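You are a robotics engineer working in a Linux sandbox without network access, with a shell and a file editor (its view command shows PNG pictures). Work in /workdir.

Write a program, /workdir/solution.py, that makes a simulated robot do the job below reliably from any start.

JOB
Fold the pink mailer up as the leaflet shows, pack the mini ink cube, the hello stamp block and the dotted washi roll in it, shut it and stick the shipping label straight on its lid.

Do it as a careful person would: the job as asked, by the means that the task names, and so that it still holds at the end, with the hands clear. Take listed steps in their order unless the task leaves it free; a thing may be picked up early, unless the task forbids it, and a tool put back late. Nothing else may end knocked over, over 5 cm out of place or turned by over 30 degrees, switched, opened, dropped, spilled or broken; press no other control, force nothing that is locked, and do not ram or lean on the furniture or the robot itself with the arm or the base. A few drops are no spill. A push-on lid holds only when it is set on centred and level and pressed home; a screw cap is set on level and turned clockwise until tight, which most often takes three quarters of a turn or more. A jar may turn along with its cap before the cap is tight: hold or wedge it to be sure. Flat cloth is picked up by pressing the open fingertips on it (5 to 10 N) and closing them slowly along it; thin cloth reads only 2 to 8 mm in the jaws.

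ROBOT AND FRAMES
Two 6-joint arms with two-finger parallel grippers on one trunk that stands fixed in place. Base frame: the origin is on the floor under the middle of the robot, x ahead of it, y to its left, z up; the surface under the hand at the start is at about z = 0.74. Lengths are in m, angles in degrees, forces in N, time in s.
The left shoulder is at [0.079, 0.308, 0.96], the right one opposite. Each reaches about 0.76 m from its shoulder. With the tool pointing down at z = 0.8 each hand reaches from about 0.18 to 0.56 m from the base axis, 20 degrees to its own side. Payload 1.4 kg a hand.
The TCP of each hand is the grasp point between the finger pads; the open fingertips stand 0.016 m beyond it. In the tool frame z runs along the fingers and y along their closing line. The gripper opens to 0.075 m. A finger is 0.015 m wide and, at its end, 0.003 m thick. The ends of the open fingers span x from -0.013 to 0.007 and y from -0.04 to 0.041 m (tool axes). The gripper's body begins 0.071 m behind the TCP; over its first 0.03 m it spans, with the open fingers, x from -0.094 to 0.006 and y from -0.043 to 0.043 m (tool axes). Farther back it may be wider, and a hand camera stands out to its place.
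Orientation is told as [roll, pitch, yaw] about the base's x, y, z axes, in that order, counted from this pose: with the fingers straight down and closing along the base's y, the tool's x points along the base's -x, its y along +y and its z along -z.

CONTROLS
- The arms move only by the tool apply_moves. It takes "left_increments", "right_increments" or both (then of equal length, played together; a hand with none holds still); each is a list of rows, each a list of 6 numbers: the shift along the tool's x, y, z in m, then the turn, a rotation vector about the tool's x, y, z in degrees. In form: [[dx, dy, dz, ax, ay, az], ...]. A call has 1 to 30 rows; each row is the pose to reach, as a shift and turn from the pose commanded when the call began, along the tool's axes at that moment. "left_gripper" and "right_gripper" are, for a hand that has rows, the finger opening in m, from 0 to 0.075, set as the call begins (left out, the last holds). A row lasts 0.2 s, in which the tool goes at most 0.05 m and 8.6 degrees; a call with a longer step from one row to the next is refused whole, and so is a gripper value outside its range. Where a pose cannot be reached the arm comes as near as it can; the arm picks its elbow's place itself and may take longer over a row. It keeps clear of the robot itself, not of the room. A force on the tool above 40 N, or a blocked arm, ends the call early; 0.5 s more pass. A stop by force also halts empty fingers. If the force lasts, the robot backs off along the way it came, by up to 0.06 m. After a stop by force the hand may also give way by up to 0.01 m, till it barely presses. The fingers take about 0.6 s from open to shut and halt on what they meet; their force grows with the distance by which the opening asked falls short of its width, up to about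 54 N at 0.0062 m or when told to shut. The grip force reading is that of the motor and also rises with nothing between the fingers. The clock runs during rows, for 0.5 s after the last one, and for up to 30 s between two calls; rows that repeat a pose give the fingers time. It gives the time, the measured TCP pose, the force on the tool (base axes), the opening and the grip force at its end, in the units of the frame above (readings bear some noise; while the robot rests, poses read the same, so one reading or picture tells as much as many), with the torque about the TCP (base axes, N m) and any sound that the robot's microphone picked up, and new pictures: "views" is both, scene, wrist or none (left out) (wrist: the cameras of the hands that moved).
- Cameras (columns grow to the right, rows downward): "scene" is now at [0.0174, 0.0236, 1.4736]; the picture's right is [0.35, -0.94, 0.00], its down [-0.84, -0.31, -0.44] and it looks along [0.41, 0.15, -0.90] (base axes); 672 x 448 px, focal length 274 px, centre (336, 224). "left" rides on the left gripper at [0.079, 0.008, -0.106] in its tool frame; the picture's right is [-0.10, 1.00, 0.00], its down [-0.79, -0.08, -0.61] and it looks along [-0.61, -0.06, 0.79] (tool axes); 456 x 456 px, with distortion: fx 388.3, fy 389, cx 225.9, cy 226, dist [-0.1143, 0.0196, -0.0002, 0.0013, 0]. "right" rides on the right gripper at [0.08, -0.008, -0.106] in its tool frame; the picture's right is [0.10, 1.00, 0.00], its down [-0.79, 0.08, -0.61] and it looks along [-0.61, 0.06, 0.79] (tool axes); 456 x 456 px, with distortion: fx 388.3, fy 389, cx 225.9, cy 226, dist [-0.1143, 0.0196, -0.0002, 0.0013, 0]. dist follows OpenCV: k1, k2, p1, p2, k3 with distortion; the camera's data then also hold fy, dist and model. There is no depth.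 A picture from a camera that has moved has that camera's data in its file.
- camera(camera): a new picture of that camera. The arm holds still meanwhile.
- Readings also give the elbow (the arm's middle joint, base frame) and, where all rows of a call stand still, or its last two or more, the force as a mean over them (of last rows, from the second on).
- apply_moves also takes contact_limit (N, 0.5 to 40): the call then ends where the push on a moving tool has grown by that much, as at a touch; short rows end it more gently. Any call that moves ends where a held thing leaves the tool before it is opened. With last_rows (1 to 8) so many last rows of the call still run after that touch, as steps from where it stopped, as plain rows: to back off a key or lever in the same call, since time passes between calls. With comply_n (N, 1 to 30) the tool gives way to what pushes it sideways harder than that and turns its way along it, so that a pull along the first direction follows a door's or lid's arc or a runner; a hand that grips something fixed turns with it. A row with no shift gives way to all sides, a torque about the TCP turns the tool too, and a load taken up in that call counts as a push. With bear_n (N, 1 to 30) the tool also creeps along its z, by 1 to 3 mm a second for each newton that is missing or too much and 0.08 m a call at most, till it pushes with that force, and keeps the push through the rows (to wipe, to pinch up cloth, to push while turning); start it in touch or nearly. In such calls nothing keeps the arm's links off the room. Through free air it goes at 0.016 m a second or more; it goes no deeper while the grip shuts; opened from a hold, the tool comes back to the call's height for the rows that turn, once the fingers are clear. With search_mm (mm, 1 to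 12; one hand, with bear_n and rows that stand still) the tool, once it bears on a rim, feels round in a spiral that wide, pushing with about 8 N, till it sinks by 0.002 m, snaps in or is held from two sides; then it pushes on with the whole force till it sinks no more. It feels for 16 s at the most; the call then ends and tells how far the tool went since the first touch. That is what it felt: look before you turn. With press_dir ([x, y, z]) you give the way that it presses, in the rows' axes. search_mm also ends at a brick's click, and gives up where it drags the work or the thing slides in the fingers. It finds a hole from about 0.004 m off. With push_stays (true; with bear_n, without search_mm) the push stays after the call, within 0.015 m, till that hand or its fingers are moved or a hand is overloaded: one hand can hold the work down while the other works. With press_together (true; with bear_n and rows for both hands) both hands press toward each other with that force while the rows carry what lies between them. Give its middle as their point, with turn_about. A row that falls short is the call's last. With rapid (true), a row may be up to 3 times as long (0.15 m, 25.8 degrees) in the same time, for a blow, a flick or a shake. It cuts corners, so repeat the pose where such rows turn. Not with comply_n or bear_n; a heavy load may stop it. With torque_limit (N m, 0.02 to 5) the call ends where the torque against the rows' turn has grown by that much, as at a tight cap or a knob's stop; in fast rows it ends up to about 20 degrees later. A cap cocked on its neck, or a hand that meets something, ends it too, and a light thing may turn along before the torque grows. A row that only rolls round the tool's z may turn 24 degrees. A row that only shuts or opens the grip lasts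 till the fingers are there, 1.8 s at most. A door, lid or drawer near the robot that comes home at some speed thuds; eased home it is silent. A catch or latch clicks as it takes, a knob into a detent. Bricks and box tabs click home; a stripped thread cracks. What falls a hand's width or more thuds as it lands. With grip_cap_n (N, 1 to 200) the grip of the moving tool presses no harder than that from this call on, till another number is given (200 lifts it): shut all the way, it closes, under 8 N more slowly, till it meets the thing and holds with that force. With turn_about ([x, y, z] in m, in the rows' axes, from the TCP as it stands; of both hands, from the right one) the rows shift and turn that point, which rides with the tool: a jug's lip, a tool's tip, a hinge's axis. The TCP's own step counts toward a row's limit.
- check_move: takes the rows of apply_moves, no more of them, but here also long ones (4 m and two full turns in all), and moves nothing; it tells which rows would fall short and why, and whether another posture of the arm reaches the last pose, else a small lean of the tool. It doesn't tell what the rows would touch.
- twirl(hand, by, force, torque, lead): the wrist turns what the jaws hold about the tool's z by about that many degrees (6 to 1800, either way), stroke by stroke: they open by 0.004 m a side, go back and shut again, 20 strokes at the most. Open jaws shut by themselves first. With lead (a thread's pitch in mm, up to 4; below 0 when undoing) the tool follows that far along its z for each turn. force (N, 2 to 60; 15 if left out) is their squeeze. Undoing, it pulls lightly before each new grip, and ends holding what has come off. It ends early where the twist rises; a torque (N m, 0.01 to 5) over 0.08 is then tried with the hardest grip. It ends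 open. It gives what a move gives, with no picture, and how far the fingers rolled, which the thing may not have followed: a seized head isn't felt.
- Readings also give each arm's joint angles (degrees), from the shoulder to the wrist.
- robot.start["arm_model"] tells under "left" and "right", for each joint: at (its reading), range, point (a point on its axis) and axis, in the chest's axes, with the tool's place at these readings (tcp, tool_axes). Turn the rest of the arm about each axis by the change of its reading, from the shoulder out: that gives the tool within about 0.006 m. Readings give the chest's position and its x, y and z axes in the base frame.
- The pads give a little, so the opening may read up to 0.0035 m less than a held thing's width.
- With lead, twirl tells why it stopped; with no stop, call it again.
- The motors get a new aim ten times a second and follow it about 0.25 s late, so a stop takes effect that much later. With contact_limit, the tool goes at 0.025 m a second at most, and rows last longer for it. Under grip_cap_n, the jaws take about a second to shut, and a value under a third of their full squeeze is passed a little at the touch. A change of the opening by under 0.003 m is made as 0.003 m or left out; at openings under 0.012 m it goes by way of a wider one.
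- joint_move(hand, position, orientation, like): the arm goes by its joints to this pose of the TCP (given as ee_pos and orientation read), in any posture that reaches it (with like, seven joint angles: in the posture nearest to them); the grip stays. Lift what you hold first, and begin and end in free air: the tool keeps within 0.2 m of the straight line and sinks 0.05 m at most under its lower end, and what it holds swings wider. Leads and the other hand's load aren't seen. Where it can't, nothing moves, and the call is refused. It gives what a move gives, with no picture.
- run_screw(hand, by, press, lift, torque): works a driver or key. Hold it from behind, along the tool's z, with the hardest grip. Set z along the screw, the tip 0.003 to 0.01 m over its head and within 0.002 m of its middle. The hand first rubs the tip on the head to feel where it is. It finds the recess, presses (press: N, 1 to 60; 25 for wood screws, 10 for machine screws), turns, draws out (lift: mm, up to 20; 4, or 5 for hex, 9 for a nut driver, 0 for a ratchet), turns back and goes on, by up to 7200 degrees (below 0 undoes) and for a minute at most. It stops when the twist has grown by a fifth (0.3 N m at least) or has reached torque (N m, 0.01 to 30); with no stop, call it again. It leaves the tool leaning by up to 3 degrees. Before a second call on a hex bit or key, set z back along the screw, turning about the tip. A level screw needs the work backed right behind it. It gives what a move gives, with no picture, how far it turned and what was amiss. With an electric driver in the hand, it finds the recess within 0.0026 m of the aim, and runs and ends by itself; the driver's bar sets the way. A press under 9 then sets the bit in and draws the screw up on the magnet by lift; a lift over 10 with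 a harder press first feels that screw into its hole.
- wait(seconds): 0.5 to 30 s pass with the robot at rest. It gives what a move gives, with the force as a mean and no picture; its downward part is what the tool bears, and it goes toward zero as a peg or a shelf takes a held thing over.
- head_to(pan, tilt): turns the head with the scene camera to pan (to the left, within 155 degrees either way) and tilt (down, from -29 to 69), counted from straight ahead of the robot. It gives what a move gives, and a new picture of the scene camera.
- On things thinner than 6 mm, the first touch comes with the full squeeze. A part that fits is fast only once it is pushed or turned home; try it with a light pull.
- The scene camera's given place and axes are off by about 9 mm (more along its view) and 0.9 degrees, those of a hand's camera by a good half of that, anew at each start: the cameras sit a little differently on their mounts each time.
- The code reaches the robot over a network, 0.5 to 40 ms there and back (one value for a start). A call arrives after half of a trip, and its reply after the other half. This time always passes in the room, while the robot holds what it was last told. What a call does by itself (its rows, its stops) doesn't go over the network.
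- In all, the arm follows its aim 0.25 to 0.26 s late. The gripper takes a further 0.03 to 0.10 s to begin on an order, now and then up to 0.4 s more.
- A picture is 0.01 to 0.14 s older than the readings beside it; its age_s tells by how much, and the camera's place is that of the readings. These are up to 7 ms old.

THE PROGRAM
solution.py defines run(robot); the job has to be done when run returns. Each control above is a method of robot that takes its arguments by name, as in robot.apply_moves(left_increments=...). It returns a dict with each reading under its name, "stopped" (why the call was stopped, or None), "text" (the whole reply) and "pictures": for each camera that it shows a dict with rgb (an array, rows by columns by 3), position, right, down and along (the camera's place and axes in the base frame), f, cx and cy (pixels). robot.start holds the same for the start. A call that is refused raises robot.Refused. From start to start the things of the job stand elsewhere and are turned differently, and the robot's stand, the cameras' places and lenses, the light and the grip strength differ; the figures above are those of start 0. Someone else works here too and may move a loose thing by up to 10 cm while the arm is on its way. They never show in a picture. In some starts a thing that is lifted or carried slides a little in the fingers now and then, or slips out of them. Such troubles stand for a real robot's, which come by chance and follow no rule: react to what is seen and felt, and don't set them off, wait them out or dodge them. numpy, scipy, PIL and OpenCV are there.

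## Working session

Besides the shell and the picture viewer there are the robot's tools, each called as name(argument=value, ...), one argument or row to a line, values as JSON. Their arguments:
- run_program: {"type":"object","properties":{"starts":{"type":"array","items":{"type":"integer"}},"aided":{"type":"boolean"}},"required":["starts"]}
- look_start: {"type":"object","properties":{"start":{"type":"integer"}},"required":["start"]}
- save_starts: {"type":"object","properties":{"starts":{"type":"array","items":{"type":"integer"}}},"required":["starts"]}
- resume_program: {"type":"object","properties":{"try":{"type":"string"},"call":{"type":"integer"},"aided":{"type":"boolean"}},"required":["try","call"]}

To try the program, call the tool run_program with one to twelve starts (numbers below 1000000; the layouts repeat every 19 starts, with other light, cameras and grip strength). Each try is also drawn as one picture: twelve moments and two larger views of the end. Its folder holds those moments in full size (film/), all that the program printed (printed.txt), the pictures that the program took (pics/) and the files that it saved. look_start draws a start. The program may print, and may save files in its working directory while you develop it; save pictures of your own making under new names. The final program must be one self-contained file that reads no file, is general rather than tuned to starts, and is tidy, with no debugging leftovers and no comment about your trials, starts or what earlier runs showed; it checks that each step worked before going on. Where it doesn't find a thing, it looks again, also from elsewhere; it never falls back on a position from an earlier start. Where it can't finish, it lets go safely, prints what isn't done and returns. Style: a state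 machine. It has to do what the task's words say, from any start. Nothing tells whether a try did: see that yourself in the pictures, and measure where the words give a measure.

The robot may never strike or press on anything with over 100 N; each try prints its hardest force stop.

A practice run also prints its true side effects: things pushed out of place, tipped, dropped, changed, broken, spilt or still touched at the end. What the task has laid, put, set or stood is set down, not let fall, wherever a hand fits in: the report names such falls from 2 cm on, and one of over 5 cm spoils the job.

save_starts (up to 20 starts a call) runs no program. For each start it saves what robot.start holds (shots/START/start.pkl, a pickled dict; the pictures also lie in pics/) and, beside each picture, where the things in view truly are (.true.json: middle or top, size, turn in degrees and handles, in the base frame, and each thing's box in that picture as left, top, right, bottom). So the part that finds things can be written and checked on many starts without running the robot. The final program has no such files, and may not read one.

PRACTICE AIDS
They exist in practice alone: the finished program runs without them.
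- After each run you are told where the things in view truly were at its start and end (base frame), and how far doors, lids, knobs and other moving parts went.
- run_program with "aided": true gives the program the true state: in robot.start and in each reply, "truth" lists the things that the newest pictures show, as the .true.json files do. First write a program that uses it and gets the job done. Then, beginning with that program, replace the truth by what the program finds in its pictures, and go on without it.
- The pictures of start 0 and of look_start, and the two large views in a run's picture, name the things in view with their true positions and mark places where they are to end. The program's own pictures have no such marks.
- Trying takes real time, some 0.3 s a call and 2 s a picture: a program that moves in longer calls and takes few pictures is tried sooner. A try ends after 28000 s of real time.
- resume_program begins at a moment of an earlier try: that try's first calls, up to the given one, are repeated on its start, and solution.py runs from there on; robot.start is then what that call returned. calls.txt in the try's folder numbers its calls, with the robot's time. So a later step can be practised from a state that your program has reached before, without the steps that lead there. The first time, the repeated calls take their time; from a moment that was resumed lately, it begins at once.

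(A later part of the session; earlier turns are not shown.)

```bash
cd /workdir && dev/py - <<'E'
from ed import *
sub('''        if room.allows(hand, [shifted(grasp, 4 * EZ), shifted(grasp, 40 * EZ)], gap_for(item), points, 8):
''','''        if all(room.allows(hand, [shifted(grasp, up * EZ)], gap, points, 8) for up, gap in ((4, gap_for(item)), (36, OPEN))):
''')
E
dev/py dev/build.py lib; (UNTIL=wing dev/py dev/dry.py 0 1 2 3 4 5 6 7 8 9 > tmp/o1 & UNTIL=wing dev/py dev/dry.py 10 11 12 13 14 15 16 17 18 > tmp/o2; wait); cat tmp/o1 tmp/o2 | sed 's/|.*//' | cut -c1-200;  dev/py - <<'E'
import sys; sys.path.insert(0,'dev')
from at import *
import builtins; P=builtins.print
job=job_at('103.162',532); room=job.room; item=room.items[2]
h,g,p=parking(room,item,room.tracker.box,False); P(h,g,plan_of(p))
E
```

```text
0 tan[ 492 371 -180 ] drag[354 116 0 ] 
1 teal[592 305 90 ] 
2 purple[399 353 135 ] tan[ 418 425 -180 ] drag[346 84 0 ] 
3 drag[290 68 0 ] drag[354 68 0 ] 
4 tan[400 379 0 ] drag[342 100 0 ] drag[354 100 0 ] 
5 purple[411 222 135 ] teal[491 234 0 ] drag[334 -20 0 ] drag[354 -20 0 ] 
6 purple[540 279 -15 ] drag[346 32 0 ] 
7 teal[506 280 90 ] tan[406 282 0 ] purple[487 353 -45 ] drag[302 28 -0 ] drag[354 28 -0 ] 
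8 purple[ 516 236 -180 ] drag[338 -8 0 ] drag[354 -8 0 ] 
9 tan[ 614 270 -180 ] teal[393 362 0 ] drag[354 12 0 ] 
10 purple[ 293 -463 -75 ] tan[ 228 -500 45 ] teal[ 228 -415 90 ] drag[346 -84 -9 ] drag[362 -92 -9 ] 
11 teal[395 294 45 ] tan[474 267 0 ] drag[346 16 -0 ] 
12 teal[ 391 395 -180 ] purple[511 357 -30 ] drag[354 116 -0 ] 
13 purple[392 261 75 ] drag[294 20 0 ] drag[354 20 0 ] 
14 tan[ 483 258 -180 ] teal[564 280 -90 ] drag[354 0 -0 ] 
15 tan[ 410 263 -180 ] purple[489 226 -15 ] drag[346 -16 -0 ] teal[428 167 45 ] 
16 purple[520 283 -75 ] teal[401 323 90 ] drag[354 44 -0 ] 
17 drag[338 80 0 ] drag[354 80 0 ] teal[397 348 90 ] 
18 tan[589 356 0 ] purple[409 380 120 ] teal[ 489 356 -180 ] drag[390 104 0 ] drag[398 28 0 ] Traceback (most recent call last):
  File "<stdin>", line 5, in <module>
  File "/workdir/dev/lib.py", line 2041, in parking
    raise Trouble(f"there is no way to put the {item.name} aside")
lib.Trouble: there is no way to put the stamp block aside
```

```bash
cd /workdir && dev/py - <<'E'
from ed import *
sub("with contextlib.suppress(Trouble):\n                action()","with contextlib.suppress(*self.mishaps):\n                action()")
sub("        except Trouble as trouble:\n            print(f\"{self.state}","        except self.mishaps as trouble:\n            print(f\"{self.state}")
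sub("        self.style = None\n","        self.style = None\n        self.mishaps = Trouble, ValueError, robot.Refused\n")
E
rm -rf old/src_104; cp -r src old/src_104; dev/py dev/build.py dev fail=6
```

```text
(no output)
```

run_program(
  starts=[181,188,191,192,199,184,186,197],
  aided=true,
)

```text
start 181: the program ran to its end; ended at 0 s after 0 calls; force stops 0; side effects: none; picture: runs/104_start181/film.png
truly, at the start (base frame, m): pink mailer middle [0.254, -0.219, 0.75], turned -132.0 degrees; mini ink cube middle [0.367, 0.056, 0.758], turned -145.0 degrees; pink mailer inside top [0.257, -0.221, 0.752], turned -132.0 degrees; hello stamp block middle [0.507, -0.019, 0.758], turned 69.0 degrees; dotted washi roll middle [0.536, -0.205, 0.757], turned -79.0 degrees; shipping label middle [0.038, -0.501, 0.824], turned -135.0 degrees; pink mailer left front ear middle [0.265, -0.091, 0.75], turned to -0.0 degrees (shut 90.0, open 0.0); pink mailer left inner wall middle [0.366, -0.093, 0.75], turned to -0.0 degrees (shut 90.0, open 0.0); pink mailer left wall top middle [0.347, -0.114, 0.75], turned to -0.0 degrees (shut 90.0, open 0.0); pink mailer left outer wall middle [0.327, -0.136, 0.75], turned to 0.0 degrees (shut 90.0, open 0.0); pink mailer front wall middle [0.196, -0.167, 0.75], turned to 0.0 degrees (shut 90.0, open 0.0); pink mailer right lid wing middle [0.309, -0.39, 0.75], turned to 0.0 degrees (shut 90.0, open 0.0); mailer leaflet middle [0.481, -0.501, 0.873], turned -135.0 degrees; pink mailer right back ear middle [0.243, -0.346, 0.75], turned to 0.0 degrees (shut 90.0, open 0.0); pink mailer left back ear middle [0.379, -0.193, 0.75], turned to 0.0 degrees (shut 90.0, open 0.0); pink mailer lid middle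 [0.37, -0.321, 0.75], turned to -0.0 degrees (shut 90.0, open 0.0)
truly, at the end (base frame, m): pink mailer middle [0.254, -0.219, 0.75], turned -132.0 degrees; mini ink cube middle [0.367, 0.056, 0.758], turned -145.0 degrees; pink mailer inside top [0.257, -0.221, 0.752], turned -132.0 degrees; hello stamp block middle [0.507, -0.019, 0.758], turned 69.0 degrees; dotted washi roll middle [0.536, -0.205, 0.757], turned -79.0 degrees; shipping label middle [0.038, -0.501, 0.824], turned -135.0 degrees; pink mailer left front ear middle [0.265, -0.091, 0.75], turned to -0.0 degrees (shut 90.0, open 0.0); pink mailer left inner wall middle [0.366, -0.093, 0.75], turned to -0.0 degrees (shut 90.0, open 0.0); pink mailer left wall top middle [0.347, -0.114, 0.75], turned to -0.0 degrees (shut 90.0, open 0.0); pink mailer left outer wall middle [0.327, -0.136, 0.75], turned to 0.0 degrees (shut 90.0, open 0.0); pink mailer front wall middle [0.196, -0.167, 0.75], turned to 0.0 degrees (shut 90.0, open 0.0); pink mailer right lid wing middle [0.309, -0.39, 0.75], turned to 0.0 degrees (shut 90.0, open 0.0); mailer leaflet middle [0.481, -0.501, 0.873], turned -135.0 degrees; pink mailer right back ear middle [0.243, -0.346, 0.75], turned to 0.0 degrees (shut 90.0, open 0.0); pink mailer left back ear middle [0.379, -0.193, 0.75], turned to 0.0 degrees (shut 90.0, open 0.0); pink mailer lid middle [0.37, -0.321, 0.75], turned to -0.0 degrees (shut 90.0, open 0.0)
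truly, parts that move: pink mailer left front ear turns from 90 (shut) to 0 (open) degrees: -0 at the start, -0 to -0 on the way, -0 at the end; pink mailer left inner wall turns from 90 (shut) to 0 (open) degrees: -0 at the start, -0 to -0 on the way, -0 at the end; pink mailer left wall top turns from 90 (shut) to 0 (open) degrees: -0 at the start, -0 to -0 on the way, -0 at the end; pink mailer left outer wall turns from 90 (shut) to 0 (open) degrees: 0 at the start, 0 to 0 on the way, 0 at the end; pink mailer front wall turns from 90 (shut) to 0 (open) degrees: 0 at the start, 0 to 0 on the way, 0 at the end; pink mailer right lid wing turns from 90 (shut) to 0 (open) degrees: 0 at the start, 0 to 0 on the way, 0 at the end; pink mailer right back ear turns from 90 (shut) to 0 (open) degrees: 0 at the start, 0 to 0 on the way, 0 at the end; pink mailer left back ear turns from 90 (shut) to 0 (open) degrees: 0 at the start, 0 to 0 on the way, 0 at the end

start 188: the program ran to its end; ended at 0 s after 0 calls; force stops 0; side effects: none; picture: runs/104_start188/film.png
truly, at the start (base frame, m): pink mailer middle [0.356, 0.047, 0.75], turned -38.0 degrees; mini ink cube middle [0.216, 0.363, 0.758], turned 49.0 degrees; pink mailer inside top [0.359, 0.05, 0.752], turned -38.0 degrees; hello stamp block middle [0.359, 0.422, 0.758], turned 49.0 degrees; dotted washi roll middle [0.475, 0.342, 0.757], turned 177.0 degrees; shipping label middle [0.385, -0.231, 0.824], turned -90.0 degrees; pink mailer front wall middle [0.308, -0.014, 0.75], turned to 0.0 degrees (shut 90.0, open 0.0); pink mailer left front ear middle [0.229, 0.05, 0.75], turned to -0.0 degrees (shut 90.0, open 0.0); pink mailer left lid wing middle [0.38, 0.226, 0.75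], turned to 0.0 degrees (shut 90.0, open 0.0); pink mailer left back ear middle [0.323, 0.171, 0.75], turned to 0.0 degrees (shut 90.0, open 0.0); pink mailer right front ear middle [0.39, -0.076, 0.75], turned to -0.0 degrees (shut 90.0, open 0.0); pink mailer left outer wall middle [0.27, 0.115, 0.75], turned to 0.0 degrees (shut 90.0, open 0.0); pink mailer left inner wall middle [0.223, 0.151, 0.75], turned to -0.0 degrees (shut 90.0, open 0.0); pink mailer left wall top middle [0.246, 0.133, 0.75], turned to -0.0 degrees (shut 90.0, open 0.0); green project mat middle [0.367, 0.084, 0.744], turned -90.0 degrees; pink mailer right outer wall middle [0.443, -0.02, 0.75], turned to 0.0 degrees (shut 90.0, open 0.0)
truly, at the end (base frame, m): pink mailer middle [0.356, 0.047, 0.75], turned -38.0 degrees; mini ink cube middle [0.216, 0.363, 0.758], turned 49.0 degrees; pink mailer inside top [0.359, 0.05, 0.752], turned -38.0 degrees; hello stamp block middle [0.359, 0.422, 0.758], turned 49.0 degrees; dotted washi roll middle [0.475, 0.342, 0.757], turned 177.0 degrees; shipping label middle [0.385, -0.231, 0.824], turned -90.0 degrees; pink mailer front wall middle [0.308, -0.014, 0.75], turned to 0.0 degrees (shut 90.0, open 0.0); pink mailer left front ear middle [0.229, 0.05, 0.75], turned to -0.0 degrees (shut 90.0, open 0.0); pink mailer left lid wing middle [0.38, 0.226, 0.75], turned to 0.0 degrees (shut 90.0, open 0.0); pink mailer left back ear middle [0.323, 0.171, 0.75], turned to 0.0 degrees (shut 90.0, open 0.0); pink mailer right front ear middle [0.39, -0.076, 0.75], turned to -0.0 degrees (shut 90.0, open 0.0); pink mailer left outer wall middle [0.27, 0.115, 0.75], turned to 0.0 degrees (shut 90.0, open 0.0); pink mailer left inner wall middle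 [0.223, 0.151, 0.75], turned to -0.0 degrees (shut 90.0, open 0.0); pink mailer left wall top middle [0.246, 0.133, 0.75], turned to -0.0 degrees (shut 90.0, open 0.0); green project mat middle [0.367, 0.084, 0.744], turned -90.0 degrees; pink mailer right outer wall middle [0.443, -0.02, 0.75], turned to 0.0 degrees (shut 90.0, open 0.0)
truly, parts that move: pink mailer front wall turns from 90 (shut) to 0 (open) degrees: 0 at the start, 0 to 0 on the way, 0 at the end; pink mailer left front ear turns from 90 (shut) to 0 (open) degrees: -0 at the start, -0 to -0 on the way, -0 at the end; pink mailer left lid wing turns from 90 (shut) to 0 (open) degrees: 0 at the start, 0 to 0 on the way, 0 at the end; pink mailer left back ear turns from 90 (shut) to 0 (open) degrees: 0 at the start, 0 to 0 on the way, 0 at the end; pink mailer right front ear turns from 90 (shut) to 0 (open) degrees: -0 at the start, -0 to -0 on the way, -0 at the end; pink mailer left outer wall turns from 90 (shut) to 0 (open) degrees: 0 at the start, 0 to 0 on the way, 0 at the end; pink mailer left inner wall turns from 90 (shut) to 0 (open) degrees: -0 at the start, -0 to -0 on the way, -0 at the end; pink mailer left wall top turns from 90 (shut) to 0 (open) degrees: -0 at the start, -0 to -0 on the way, -0 at the end

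start 191: the program ran to its end; ended at 0 s after 0 calls; force stops 0; side effects: none; picture: runs/104_start191/film.png
truly, at the start (base frame, m): pink mailer middle [0.352, 0.001, 0.75], turned -89.0 degrees; mini ink cube middle [0.571, 0.204, 0.758], turned 100.0 degrees; pink mailer inside top [0.356, 0.001, 0.752], turned -89.0 degrees; hello stamp block middle [0.514, 0.273, 0.758], turned 81.0 degrees; dotted washi roll middle [0.395, 0.386, 0.757], turned 137.0 degrees; shipping label middle [0.446, -0.313, 0.824], turned -89.0 degrees; pink mailer right outer wall middle [0.353, -0.109, 0.75], turned to 0.0 degrees (shut 90.0, open 0.0); pink mailer right front ear middle [0.277, -0.102, 0.75], turned to -0.0 degrees (shut 90.0, open 0.0); pink mailer right wall top middle [0.354, -0.139, 0.75], turned to -0.0 degrees (shut 90.0, open 0.0); pink mailer right inner wall middle [0.354, -0.168, 0.75], turned to -0.0 degrees (shut 90.0, open 0.0); pink mailer left inner wall middle [0.35, 0.17, 0.75], turned to -0.0 degrees (shut 90.0, open 0.0); pink mailer right back ear middle [0.43, -0.1, 0.75], turned to 0.0 degrees (shut 90.0, open 0.0); pink mailer front wall middle [0.274, 0.0, 0.75], turned to 0.0 degrees (shut 90.0, open 0.0); pink mailer left wall top middle [0.35, 0.141, 0.75], turned to -0.0 degrees (shut 90.0, open 0.0); pink mailer back wall middle [0.43, 0.002, 0.75], turned to -0.0 degrees (shut 90.0, open 0.0); green project mat middle [0.427, 0.002, 0.744], turned -89.0 degrees
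truly, at the end (base frame, m): pink mailer middle [0.352, 0.001, 0.75], turned -89.0 degrees; mini ink cube middle [0.571, 0.204, 0.758], turned 100.0 degrees; pink mailer inside top [0.356, 0.001, 0.752], turned -89.0 degrees; hello stamp block middle [0.514, 0.273, 0.758], turned 81.0 degrees; dotted washi roll middle [0.395, 0.386, 0.757], turned 137.0 degrees; shipping label middle [0.446, -0.313, 0.824], turned -89.0 degrees; pink mailer right outer wall middle [0.353, -0.109, 0.75], turned to 0.0 degrees (shut 90.0, open 0.0); pink mailer right front ear middle [0.277, -0.102, 0.75], turned to -0.0 degrees (shut 90.0, open 0.0); pink mailer right wall top middle [0.354, -0.139, 0.75], turned to -0.0 degrees (shut 90.0, open 0.0); pink mailer right inner wall middle [0.354, -0.168, 0.75], turned to -0.0 degrees (shut 90.0, open 0.0); pink mailer left inner wall middle [0.35, 0.17, 0.75], turned to -0.0 degrees (shut 90.0, open 0.0); pink mailer right back ear middle [0.43, -0.1, 0.75], turned to 0.0 degrees (shut 90.0, open 0.0); pink mailer front wall middle [0.274, 0.0, 0.75], turned to 0.0 degrees (shut 90.0, open 0.0); pink mailer left wall top middle [0.35, 0.141, 0.75], turned to -0.0 degrees (shut 90.0, open 0.0); pink mailer back wall middle [0.43, 0.002, 0.75], turned to -0.0 degrees (shut 90.0, open 0.0); green project mat middle [0.427, 0.002, 0.744], turned -89.0 degrees
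truly, parts that move: pink mailer right outer wall turns from 90 (shut) to 0 (open) degrees: 0 at the start, 0 to 0 on the way, 0 at the end; pink mailer right front ear turns from 90 (shut) to 0 (open) degrees: -0 at the start, -0 to -0 on the way, -0 at the end; pink mailer right wall top turns from 90 (shut) to 0 (open) degrees: -0 at the start, -0 to -0 on the way, -0 at the end; pink mailer right inner wall turns from 90 (shut) to 0 (open) degrees: -0 at the start, -0 to -0 on the way, -0 at the end; pink mailer left inner wall turns from 90 (shut) to 0 (open) degrees: -0 at the start, -0 to -0 on the way, -0 at the end; pink mailer right back ear turns from 90 (shut) to 0 (open) degrees: 0 at the start, 0 to 0 on the way, 0 at the end; pink mailer front wall turns from 90 (shut) to 0 (open) degrees: 0 at the start, 0 to 0 on the way, 0 at the end; pink mailer left wall top turns from 90 (shut) to 0 (open) degrees: -0 at the start, -0 to -0 on the way, -0 at the end

start 192: the program ran to its end; ended at 0 s after 0 calls; force stops 0; side effects: none; picture: runs/104_start192/film.png
truly, at the start (base frame, m): pink mailer middle [0.341, 0.043, 0.75], turned -93.0 degrees; mini ink cube middle [0.498, 0.384, 0.758], turned -16.0 degrees; pink mailer inside top [0.345, 0.043, 0.752], turned -93.0 degrees; hello stamp block middle [0.541, 0.198, 0.758], turned -128.0 degrees; dotted washi roll middle [0.28, 0.331, 0.757], turned 128.0 degrees; shipping label middle [0.396, -0.226, 0.824], turned -89.0 degrees; pink mailer right front ear middle [0.26, -0.055, 0.75], turned to -0.0 degrees (shut 90.0, open 0.0); pink mailer right outer wall middle [0.336, -0.067, 0.75], turned to 0.0 degrees (shut 90.0, open 0.0); pink mailer right wall top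 middle [0.335, -0.097, 0.75], turned to -0.0 degrees (shut 90.0, open 0.0); pink mailer front wall middle [0.263, 0.047, 0.75], turned to 0.0 degrees (shut 90.0, open 0.0); pink mailer right inner wall middle [0.333, -0.125, 0.75], turned to -0.0 degrees (shut 90.0, open 0.0); pink mailer left inner wall middle [0.349, 0.212, 0.75], turned to -0.0 degrees (shut 90.0, open 0.0); pink mailer right back ear middle [0.413, -0.063, 0.75], turned to 0.0 degrees (shut 90.0, open 0.0); pink mailer left wall top middle [0.348, 0.183, 0.75], turned to -0.0 degrees (shut 90.0, open 0.0); pink mailer left front ear middle [0.269, 0.149, 0.75], turned to -0.0 degrees (shut 90.0, open 0.0); pink mailer left outer wall middle [0.346, 0.153, 0.75], turned to 0.0 degrees (shut 90.0, open 0.0)
truly, at the end (base frame, m): pink mailer middle [0.341, 0.043, 0.75], turned -93.0 degrees; mini ink cube middle [0.498, 0.384, 0.758], turned -16.0 degrees; pink mailer inside top [0.345, 0.043, 0.752], turned -93.0 degrees; hello stamp block middle [0.541, 0.198, 0.758], turned -128.0 degrees; dotted washi roll middle [0.28, 0.331, 0.757], turned 128.0 degrees; shipping label middle [0.396, -0.226, 0.824], turned -89.0 degrees; pink mailer right front ear middle [0.26, -0.055, 0.75], turned to -0.0 degrees (shut 90.0, open 0.0); pink mailer right outer wall middle [0.336, -0.067, 0.75], turned to 0.0 degrees (shut 90.0, open 0.0); pink mailer right wall top middle [0.335, -0.097, 0.75], turned to -0.0 degrees (shut 90.0, open 0.0); pink mailer front wall middle [0.263, 0.047, 0.75], turned to 0.0 degrees (shut 90.0, open 0.0); pink mailer right inner wall middle [0.333, -0.125, 0.75], turned to -0.0 degrees (shut 90.0, open 0.0); pink mailer left inner wall middle [0.349, 0.212, 0.75], turned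 to -0.0 degrees (shut 90.0, open 0.0); pink mailer right back ear middle [0.413, -0.063, 0.75], turned to 0.0 degrees (shut 90.0, open 0.0); pink mailer left wall top middle [0.348, 0.183, 0.75], turned to -0.0 degrees (shut 90.0, open 0.0); pink mailer left front ear middle [0.269, 0.149, 0.75], turned to -0.0 degrees (shut 90.0, open 0.0); pink mailer left outer wall middle [0.346, 0.153, 0.75], turned to 0.0 degrees (shut 90.0, open 0.0)
truly, parts that move: pink mailer right front ear turns from 90 (shut) to 0 (open) degrees: -0 at the start, -0 to -0 on the way, -0 at the end; pink mailer right outer wall turns from 90 (shut) to 0 (open) degrees: 0 at the start, 0 to 0 on the way, 0 at the end; pink mailer right wall top turns from 90 (shut) to 0 (open) degrees: -0 at the start, -0 to -0 on the way, -0 at the end; pink mailer front wall turns from 90 (shut) to 0 (open) degrees: 0 at the start, 0 to 0 on the way, 0 at the end; pink mailer right inner wall turns from 90 (shut) to 0 (open) degrees: -0 at the start, -0 to -0 on the way, -0 at the end; pink mailer left inner wall turns from 90 (shut) to 0 (open) degrees: -0 at the start, -0 to -0 on the way, -0 at the end; pink mailer right back ear turns from 90 (shut) to 0 (open) degrees: 0 at the start, 0 to 0 on the way, 0 at the end; pink mailer left wall top turns from 90 (shut) to 0 (open) degrees: -0 at the start, -0 to -0 on the way, -0 at the end

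start 199: the program ran to its end; ended at 0 s after 0 calls; force stops 0; side effects: none; picture: runs/104_start199/film.png
truly, at the start (base frame, m): pink mailer middle [0.394, 0.002, 0.75], turned -89.0 degrees; mini ink cube middle [0.301, 0.192, 0.758], turned -7.0 degrees; pink mailer inside top [0.398, 0.002, 0.752], turned -89.0 degrees; hello stamp block middle [0.609, 0.216, 0.758], turned 114.0 degrees; dotted washi roll middle [0.438, 0.296, 0.757], turned -146.0 degrees; shipping label middle [0.489, -0.312, 0.824], turned -89.0 degrees; pink mailer right front ear middle [0.319, -0.101, 0.75], turned to -0.0 degrees (shut 90.0, open 0.0); pink mailer right outer wall middle [0.396, -0.108, 0.75], turned to 0.0 degrees (shut 90.0, open 0.0); pink mailer right wall top middle [0.396, -0.138, 0.75], turned to -0.0 degrees (shut 90.0, open 0.0); pink mailer right inner wall middle [0.397, -0.167, 0.75], turned to -0.0 degrees (shut 90.0, open 0.0); pink mailer left inner wall middle [0.392, 0.171, 0.75], turned to -0.0 degrees (shut 90.0, open 0.0); pink mailer front wall middle [0.317, 0.001, 0.75], turned to 0.0 degrees (shut 90.0, open 0.0); pink mailer left wall top middle [0.392, 0.142, 0.75], turned to -0.0 degrees (shut 90.0, open 0.0); pink mailer left front ear middle [0.316, 0.103, 0.75], turned to -0.0 degrees (shut 90.0, open 0.0); pink mailer left outer wall middle [0.393, 0.112, 0.75], turned to 0.0 degrees (shut 90.0, open 0.0); pink mailer right back ear middle [0.472, -0.099, 0.75], turned to 0.0 degrees (shut 90.0, open 0.0)
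truly, at the end (base frame, m): pink mailer middle [0.394, 0.002, 0.75], turned -89.0 degrees; mini ink cube middle [0.301, 0.192, 0.758], turned -7.0 degrees; pink mailer inside top [0.398, 0.002, 0.752], turned -89.0 degrees; hello stamp block middle [0.609, 0.216, 0.758], turned 114.0 degrees; dotted washi roll middle [0.438, 0.296, 0.757], turned -146.0 degrees; shipping label middle [0.489, -0.312, 0.824], turned -89.0 degrees; pink mailer right front ear middle [0.319, -0.101, 0.75], turned to -0.0 degrees (shut 90.0, open 0.0); pink mailer right outer wall middle [0.396, -0.108, 0.75], turned to 0.0 degrees (shut 90.0, open 0.0); pink mailer right wall top middle [0.396, -0.138, 0.75], turned to -0.0 degrees (shut 90.0, open 0.0); pink mailer right inner wall middle [0.397, -0.167, 0.75], turned to -0.0 degrees (shut 90.0, open 0.0); pink mailer left inner wall middle [0.392, 0.171, 0.75], turned to -0.0 degrees (shut 90.0, open 0.0); pink mailer front wall middle [0.317, 0.001, 0.75], turned to 0.0 degrees (shut 90.0, open 0.0); pink mailer left wall top middle [0.392, 0.142, 0.75], turned to -0.0 degrees (shut 90.0, open 0.0); pink mailer left front ear middle [0.316, 0.103, 0.75], turned to -0.0 degrees (shut 90.0, open 0.0); pink mailer left outer wall middle [0.393, 0.112, 0.75], turned to 0.0 degrees (shut 90.0, open 0.0); pink mailer right back ear middle [0.472, -0.099, 0.75], turned to 0.0 degrees (shut 90.0, open 0.0)
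truly, parts that move: pink mailer right front ear turns from 90 (shut) to 0 (open) degrees: -0 at the start, -0 to -0 on the way, -0 at the end; pink mailer right outer wall turns from 90 (shut) to 0 (open) degrees: 0 at the start, 0 to 0 on the way, 0 at the end; pink mailer right wall top turns from 90 (shut) to 0 (open) degrees: -0 at the start, -0 to -0 on the way, -0 at the end; pink mailer right inner wall turns from 90 (shut) to 0 (open) degrees: -0 at the start, -0 to -0 on the way, -0 at the end; pink mailer left inner wall turns from 90 (shut) to 0 (open) degrees: -0 at the start, -0 to -0 on the way, -0 at the end; pink mailer front wall turns from 90 (shut) to 0 (open) degrees: 0 at the start, 0 to 0 on the way, 0 at the end; pink mailer left wall top turns from 90 (shut) to 0 (open) degrees: -0 at the start, -0 to -0 on the way, -0 at the end; pink mailer left front ear turns from 90 (shut) to 0 (open) degrees: -0 at the start, -0 to -0 on the way, -0 at the end

start 184: the program ran to its end; ended at 0 s after 0 calls; force stops 0; side effects: none; picture: runs/104_start184/film.png
truly, at the start (base frame, m): pink mailer middle [0.279, 0.04, 0.75], turned -86.0 degrees; mini ink cube middle [0.271, 0.296, 0.758], turned -9.0 degrees; pink mailer inside top [0.283, 0.04, 0.752], turned -86.0 degrees; hello stamp block middle [0.264, 0.374, 0.758], turned 89.0 degrees; dotted washi roll middle [0.369, 0.25, 0.757], turned 78.0 degrees; shipping label middle [0.337, -0.306, 0.824], turned -90.0 degrees; pink mailer right outer wall middle [0.288, -0.07, 0.75], turned to 0.0 degrees (shut 90.0, open 0.0); pink mailer right wall top middle [0.29, -0.099, 0.75], turned to -0.0 degrees (shut 90.0, open 0.0); pink mailer right front ear middle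 [0.211, -0.068, 0.75], turned to -0.0 degrees (shut 90.0, open 0.0); green project mat middle [0.322, 0.009, 0.744], turned -90.0 degrees; pink mailer right back ear middle [0.363, -0.056, 0.75], turned to 0.0 degrees (shut 90.0, open 0.0); pink mailer right inner wall middle [0.292, -0.128, 0.75], turned to -0.0 degrees (shut 90.0, open 0.0); pink mailer front wall middle [0.202, 0.034, 0.75], turned to 0.0 degrees (shut 90.0, open 0.0); pink mailer back wall middle [0.357, 0.046, 0.75], turned to -0.0 degrees (shut 90.0, open 0.0); pink mailer right lid wing middle [0.441, -0.039, 0.75], turned to 0.0 degrees (shut 90.0, open 0.0); pink mailer lid middle [0.433, 0.052, 0.75], turned to -0.0 degrees (shut 90.0, open 0.0)
truly, at the end (base frame, m): pink mailer middle [0.279, 0.04, 0.75], turned -86.0 degrees; mini ink cube middle [0.271, 0.296, 0.758], turned -9.0 degrees; pink mailer inside top [0.283, 0.04, 0.752], turned -86.0 degrees; hello stamp block middle [0.264, 0.374, 0.758], turned 89.0 degrees; dotted washi roll middle [0.369, 0.25, 0.757], turned 78.0 degrees; shipping label middle [0.337, -0.306, 0.824], turned -90.0 degrees; pink mailer right outer wall middle [0.288, -0.07, 0.75], turned to 0.0 degrees (shut 90.0, open 0.0); pink mailer right wall top middle [0.29, -0.099, 0.75], turned to -0.0 degrees (shut 90.0, open 0.0); pink mailer right front ear middle [0.211, -0.068, 0.75], turned to -0.0 degrees (shut 90.0, open 0.0); green project mat middle [0.322, 0.009, 0.744], turned -90.0 degrees; pink mailer right back ear middle [0.363, -0.056, 0.75], turned to 0.0 degrees (shut 90.0, open 0.0); pink mailer right inner wall middle [0.292, -0.128, 0.75], turned to -0.0 degrees (shut 90.0, open 0.0); pink mailer front wall middle [0.202, 0.034, 0.75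], turned to 0.0 degrees (shut 90.0, open 0.0); pink mailer back wall middle [0.357, 0.046, 0.75], turned to -0.0 degrees (shut 90.0, open 0.0); pink mailer right lid wing middle [0.441, -0.039, 0.75], turned to 0.0 degrees (shut 90.0, open 0.0); pink mailer lid middle [0.433, 0.052, 0.75], turned to -0.0 degrees (shut 90.0, open 0.0)
truly, parts that move: pink mailer right outer wall turns from 90 (shut) to 0 (open) degrees: 0 at the start, 0 to 0 on the way, 0 at the end; pink mailer right wall top turns from 90 (shut) to 0 (open) degrees: -0 at the start, -0 to -0 on the way, -0 at the end; pink mailer right front ear turns from 90 (shut) to 0 (open) degrees: -0 at the start, -0 to -0 on the way, -0 at the end; pink mailer right back ear turns from 90 (shut) to 0 (open) degrees: 0 at the start, 0 to 0 on the way, 0 at the end; pink mailer right inner wall turns from 90 (shut) to 0 (open) degrees: -0 at the start, -0 to -0 on the way, -0 at the end; pink mailer front wall turns from 90 (shut) to 0 (open) degrees: 0 at the start, 0 to 0 on the way, 0 at the end; pink mailer back wall turns from 90 (shut) to 0 (open) degrees: -0 at the start, -0 to -0 on the way, -0 at the end; pink mailer right lid wing turns from 90 (shut) to 0 (open) degrees: 0 at the start, 0 to 0 on the way, 0 at the end

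start 186: the program ran to its end; ended at 0 s after 0 calls; force stops 0; side effects: none; picture: runs/104_start186/film.png
truly, at the start (base frame, m): pink mailer middle [0.424, -0.052, 0.75], turned 121.0 degrees; mini ink cube middle [0.198, 0.212, 0.758], turned 45.0 degrees; pink mailer inside top [0.42, -0.055, 0.752], turned 121.0 degrees; hello stamp block middle [0.294, 0.18, 0.758], turned -162.0 degrees; dotted washi roll middle [0.42, 0.172, 0.757], turned -10.0 degrees; shipping label middle [0.383, -0.375, 0.824], turned -91.0 degrees; pink mailer lid middle [0.291, -0.132, 0.75], turned to -0.0 degrees (shut 90.0, open 0.0); pink mailer right inner wall middle [0.336, 0.092, 0.75], turned to -0.0 degrees (shut 90.0, open 0.0); pink mailer right wall top middle [0.351, 0.067, 0.75], turned to -0.0 degrees (shut 90.0, open 0.0); pink mailer back wall middle [0.357, -0.093, 0.75], turned to -0.0 degrees (shut 90.0, open 0.0); pink mailer left lid wing middle [0.338, -0.211, 0.75], turned to 0.0 degrees (shut 90.0, open 0.0); pink mailer right outer wall middle [0.367, 0.042, 0.75], turned to 0.0 degrees (shut 90.0, open 0.0); pink mailer tuck flap middle [0.229, -0.17, 0.75], turned to -0.0 degrees (shut 90.0, open 0.0); pink mailer right lid wing middle [0.244, -0.055, 0.75], turned to 0.0 degrees (shut 90.0, open 0.0); pink mailer left back ear middle [0.411, -0.18, 0.75], turned to 0.0 degrees (shut 90.0, open 0.0); green project mat middle [0.374, -0.06, 0.744], turned -91.0 degrees
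truly, at the end (base frame, m): pink mailer middle [0.424, -0.052, 0.75], turned 121.0 degrees; mini ink cube middle [0.198, 0.212, 0.758], turned 45.0 degrees; pink mailer inside top [0.42, -0.055, 0.752], turned 121.0 degrees; hello stamp block middle [0.294, 0.18, 0.758], turned -162.0 degrees; dotted washi roll middle [0.42, 0.172, 0.757], turned -10.0 degrees; shipping label middle [0.383, -0.375, 0.824], turned -91.0 degrees; pink mailer lid middle [0.291, -0.132, 0.75], turned to -0.0 degrees (shut 90.0, open 0.0); pink mailer right inner wall middle [0.336, 0.092, 0.75], turned to -0.0 degrees (shut 90.0, open 0.0); pink mailer right wall top middle [0.351, 0.067, 0.75], turned to -0.0 degrees (shut 90.0, open 0.0); pink mailer back wall middle [0.357, -0.093, 0.75], turned to -0.0 degrees (shut 90.0, open 0.0); pink mailer left lid wing middle [0.338, -0.211, 0.75], turned to 0.0 degrees (shut 90.0, open 0.0); pink mailer right outer wall middle [0.367, 0.042, 0.75], turned to 0.0 degrees (shut 90.0, open 0.0); pink mailer tuck flap middle [0.229, -0.17, 0.75], turned to -0.0 degrees (shut 90.0, open 0.0); pink mailer right lid wing middle [0.244, -0.055, 0.75], turned to 0.0 degrees (shut 90.0, open 0.0); pink mailer left back ear middle [0.411, -0.18, 0.75], turned to 0.0 degrees (shut 90.0, open 0.0); green project mat middle [0.374, -0.06, 0.744], turned -91.0 degrees
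truly, parts that move: pink mailer lid turns from 90 (shut) to 0 (open) degrees: -0 at the start, -0 to -0 on the way, -0 at the end; pink mailer right inner wall turns from 90 (shut) to 0 (open) degrees: -0 at the start, -0 to -0 on the way, -0 at the end; pink mailer right wall top turns from 90 (shut) to 0 (open) degrees: -0 at the start, -0 to -0 on the way, -0 at the end; pink mailer back wall turns from 90 (shut) to 0 (open) degrees: -0 at the start, -0 to -0 on the way, -0 at the end; pink mailer left lid wing turns from 90 (shut) to 0 (open) degrees: 0 at the start, 0 to 0 on the way, 0 at the end; pink mailer right outer wall turns from 90 (shut) to 0 (open) degrees: 0 at the start, 0 to 0 on the way, 0 at the end; pink mailer tuck flap turns from 90 (shut) to 0 (open) degrees: -0 at the start, -0 to -0 on the way, -0 at the end; pink mailer right lid wing turns from 90 (shut) to 0 (open) degrees: 0 at the start, 0 to 0 on the way, 0 at the end

start 197: the program ran to its end; ended at 0 s after 0 calls; force stops 0; side effects: none; picture: runs/104_start197/film.png
truly, at the start (base frame, m): pink mailer middle [0.256, 0.02, 0.75], turned -91.0 degrees; mini ink cube middle [0.497, 0.242, 0.758], turned 91.0 degrees; pink mailer inside top [0.26, 0.02, 0.752], turned -91.0 degrees; hello stamp block middle [0.347, 0.23, 0.758], turned -2.0 degrees; dotted washi roll middle [0.482, 0.12, 0.757], turned -74.0 degrees; shipping label middle [0.343, -0.296, 0.824], turned -91.0 degrees; pink mailer right outer wall middle [0.255, -0.09, 0.75], turned to 0.0 degrees (shut 90.0, open 0.0); pink mailer right back ear middle [0.331, -0.083, 0.75], turned to 0.0 degrees (shut 90.0, open 0.0); pink mailer right wall top middle [0.255, -0.12, 0.75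], turned to -0.0 degrees (shut 90.0, open 0.0); pink mailer back wall middle [0.334, 0.019, 0.75], turned to -0.0 degrees (shut 90.0, open 0.0); pink mailer right front ear middle [0.178, -0.082, 0.75], turned to -0.0 degrees (shut 90.0, open 0.0); pink mailer right inner wall middle [0.254, -0.149, 0.75], turned to -0.0 degrees (shut 90.0, open 0.0); green project mat middle [0.331, 0.019, 0.744], turned -91.0 degrees; pink mailer front wall middle [0.178, 0.021, 0.75], turned to 0.0 degrees (shut 90.0, open 0.0); pink mailer right lid wing middle [0.41, -0.073, 0.75], turned to 0.0 degrees (shut 90.0, open 0.0); pink mailer lid middle [0.41, 0.019, 0.75], turned to -0.0 degrees (shut 90.0, open 0.0)
truly, at the end (base frame, m): pink mailer middle [0.256, 0.02, 0.75], turned -91.0 degrees; mini ink cube middle [0.497, 0.242, 0.758], turned 91.0 degrees; pink mailer inside top [0.26, 0.02, 0.752], turned -91.0 degrees; hello stamp block middle [0.347, 0.23, 0.758], turned -2.0 degrees; dotted washi roll middle [0.482, 0.12, 0.757], turned -74.0 degrees; shipping label middle [0.343, -0.296, 0.824], turned -91.0 degrees; pink mailer right outer wall middle [0.255, -0.09, 0.75], turned to 0.0 degrees (shut 90.0, open 0.0); pink mailer right back ear middle [0.331, -0.083, 0.75], turned to 0.0 degrees (shut 90.0, open 0.0); pink mailer right wall top middle [0.255, -0.12, 0.75], turned to -0.0 degrees (shut 90.0, open 0.0); pink mailer back wall middle [0.334, 0.019, 0.75], turned to -0.0 degrees (shut 90.0, open 0.0); pink mailer right front ear middle [0.178, -0.082, 0.75], turned to -0.0 degrees (shut 90.0, open 0.0); pink mailer right inner wall middle [0.254, -0.149, 0.75], turned to -0.0 degrees (shut 90.0, open 0.0); green project mat middle [0.331, 0.019, 0.744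], turned -91.0 degrees; pink mailer front wall middle [0.178, 0.021, 0.75], turned to 0.0 degrees (shut 90.0, open 0.0); pink mailer right lid wing middle [0.41, -0.073, 0.75], turned to 0.0 degrees (shut 90.0, open 0.0); pink mailer lid middle [0.41, 0.019, 0.75], turned to -0.0 degrees (shut 90.0, open 0.0)
truly, parts that move: pink mailer right outer wall turns from 90 (shut) to 0 (open) degrees: 0 at the start, 0 to 0 on the way, 0 at the end; pink mailer right back ear turns from 90 (shut) to 0 (open) degrees: 0 at the start, 0 to 0 on the way, 0 at the end; pink mailer right wall top turns from 90 (shut) to 0 (open) degrees: -0 at the start, -0 to -0 on the way, -0 at the end; pink mailer back wall turns from 90 (shut) to 0 (open) degrees: -0 at the start, -0 to -0 on the way, -0 at the end; pink mailer right front ear turns from 90 (shut) to 0 (open) degrees: -0 at the start, -0 to -0 on the way, -0 at the end; pink mailer right inner wall turns from 90 (shut) to 0 (open) degrees: -0 at the start, -0 to -0 on the way, -0 at the end; pink mailer front wall turns from 90 (shut) to 0 (open) degrees: 0 at the start, 0 to 0 on the way, 0 at the end; pink mailer right lid wing turns from 90 (shut) to 0 (open) degrees: 0 at the start, 0 to 0 on the way, 0 at the end
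```

```bash
cd /workdir && dev/lg 104
```

```text
181: !! Traceback (most recent call last):;_pickle.PicklingError: Can't pickle <class '<run_path>.Trouble'>: import of module '<run_path>' failed;

184: !! Traceback (most recent call last):;_pickle.PicklingError: Can't pickle <class '<run_path>.Trouble'>: import of module '<run_path>' failed;

186: !! Traceback (most recent call last):;_pickle.PicklingError: Can't pickle <class '<run_path>.Trouble'>: import of module '<run_path>' failed;

188: !! Traceback (most recent call last):;_pickle.PicklingError: Can't pickle <class '<run_path>.Trouble'>: import of module '<run_path>' failed;

191: !! Traceback (most recent call last):;_pickle.PicklingError: Can't pickle <class '<run_path>.Trouble'>: import of module '<run_path>' failed;

192: !! Traceback (most recent call last):;_pickle.PicklingError: Can't pickle <class '<run_path>.Trouble'>: import of module '<run_path>' failed;

197: !! Traceback (most recent call last):;_pickle.PicklingError: Can't pickle <class '<run_path>.Trouble'>: import of module '<run_path>' failed;

199: !! Traceback (most recent call last):;_pickle.PicklingError: Can't pickle <class '<run_path>.Trouble'>: import of module '<run_path>' failed;
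```

```bash
cd /workdir && rm -rf runs/104_*; dev/py - <<'E'
from ed import *
sub("        self.mishaps = Trouble, ValueError, robot.Refused\n","\n    @property\n    def mishaps(self):\n        return Trouble, ValueError, self.robot.Refused\n")
E
rm -rf old/src_104; cp -r src old/src_105; dev/py dev/build.py lib; dev/py - <<'E'
import sys; sys.path.insert(0,'dev')
from at import *
import builtins; P=builtins.print
job=job_at('103.162',532); P(list(job.__dict__),job.mishaps)
E
dev/py dev/build.py dev fail=6
```

```text
['robot', 'tracker', 'body', 'room', 'hands', 'worker', 'helper', 'state', 'failures', 'history', 'style'] (<class 'lib.Trouble'>, <class 'ValueError'>, <class 'KeyError'>)
```

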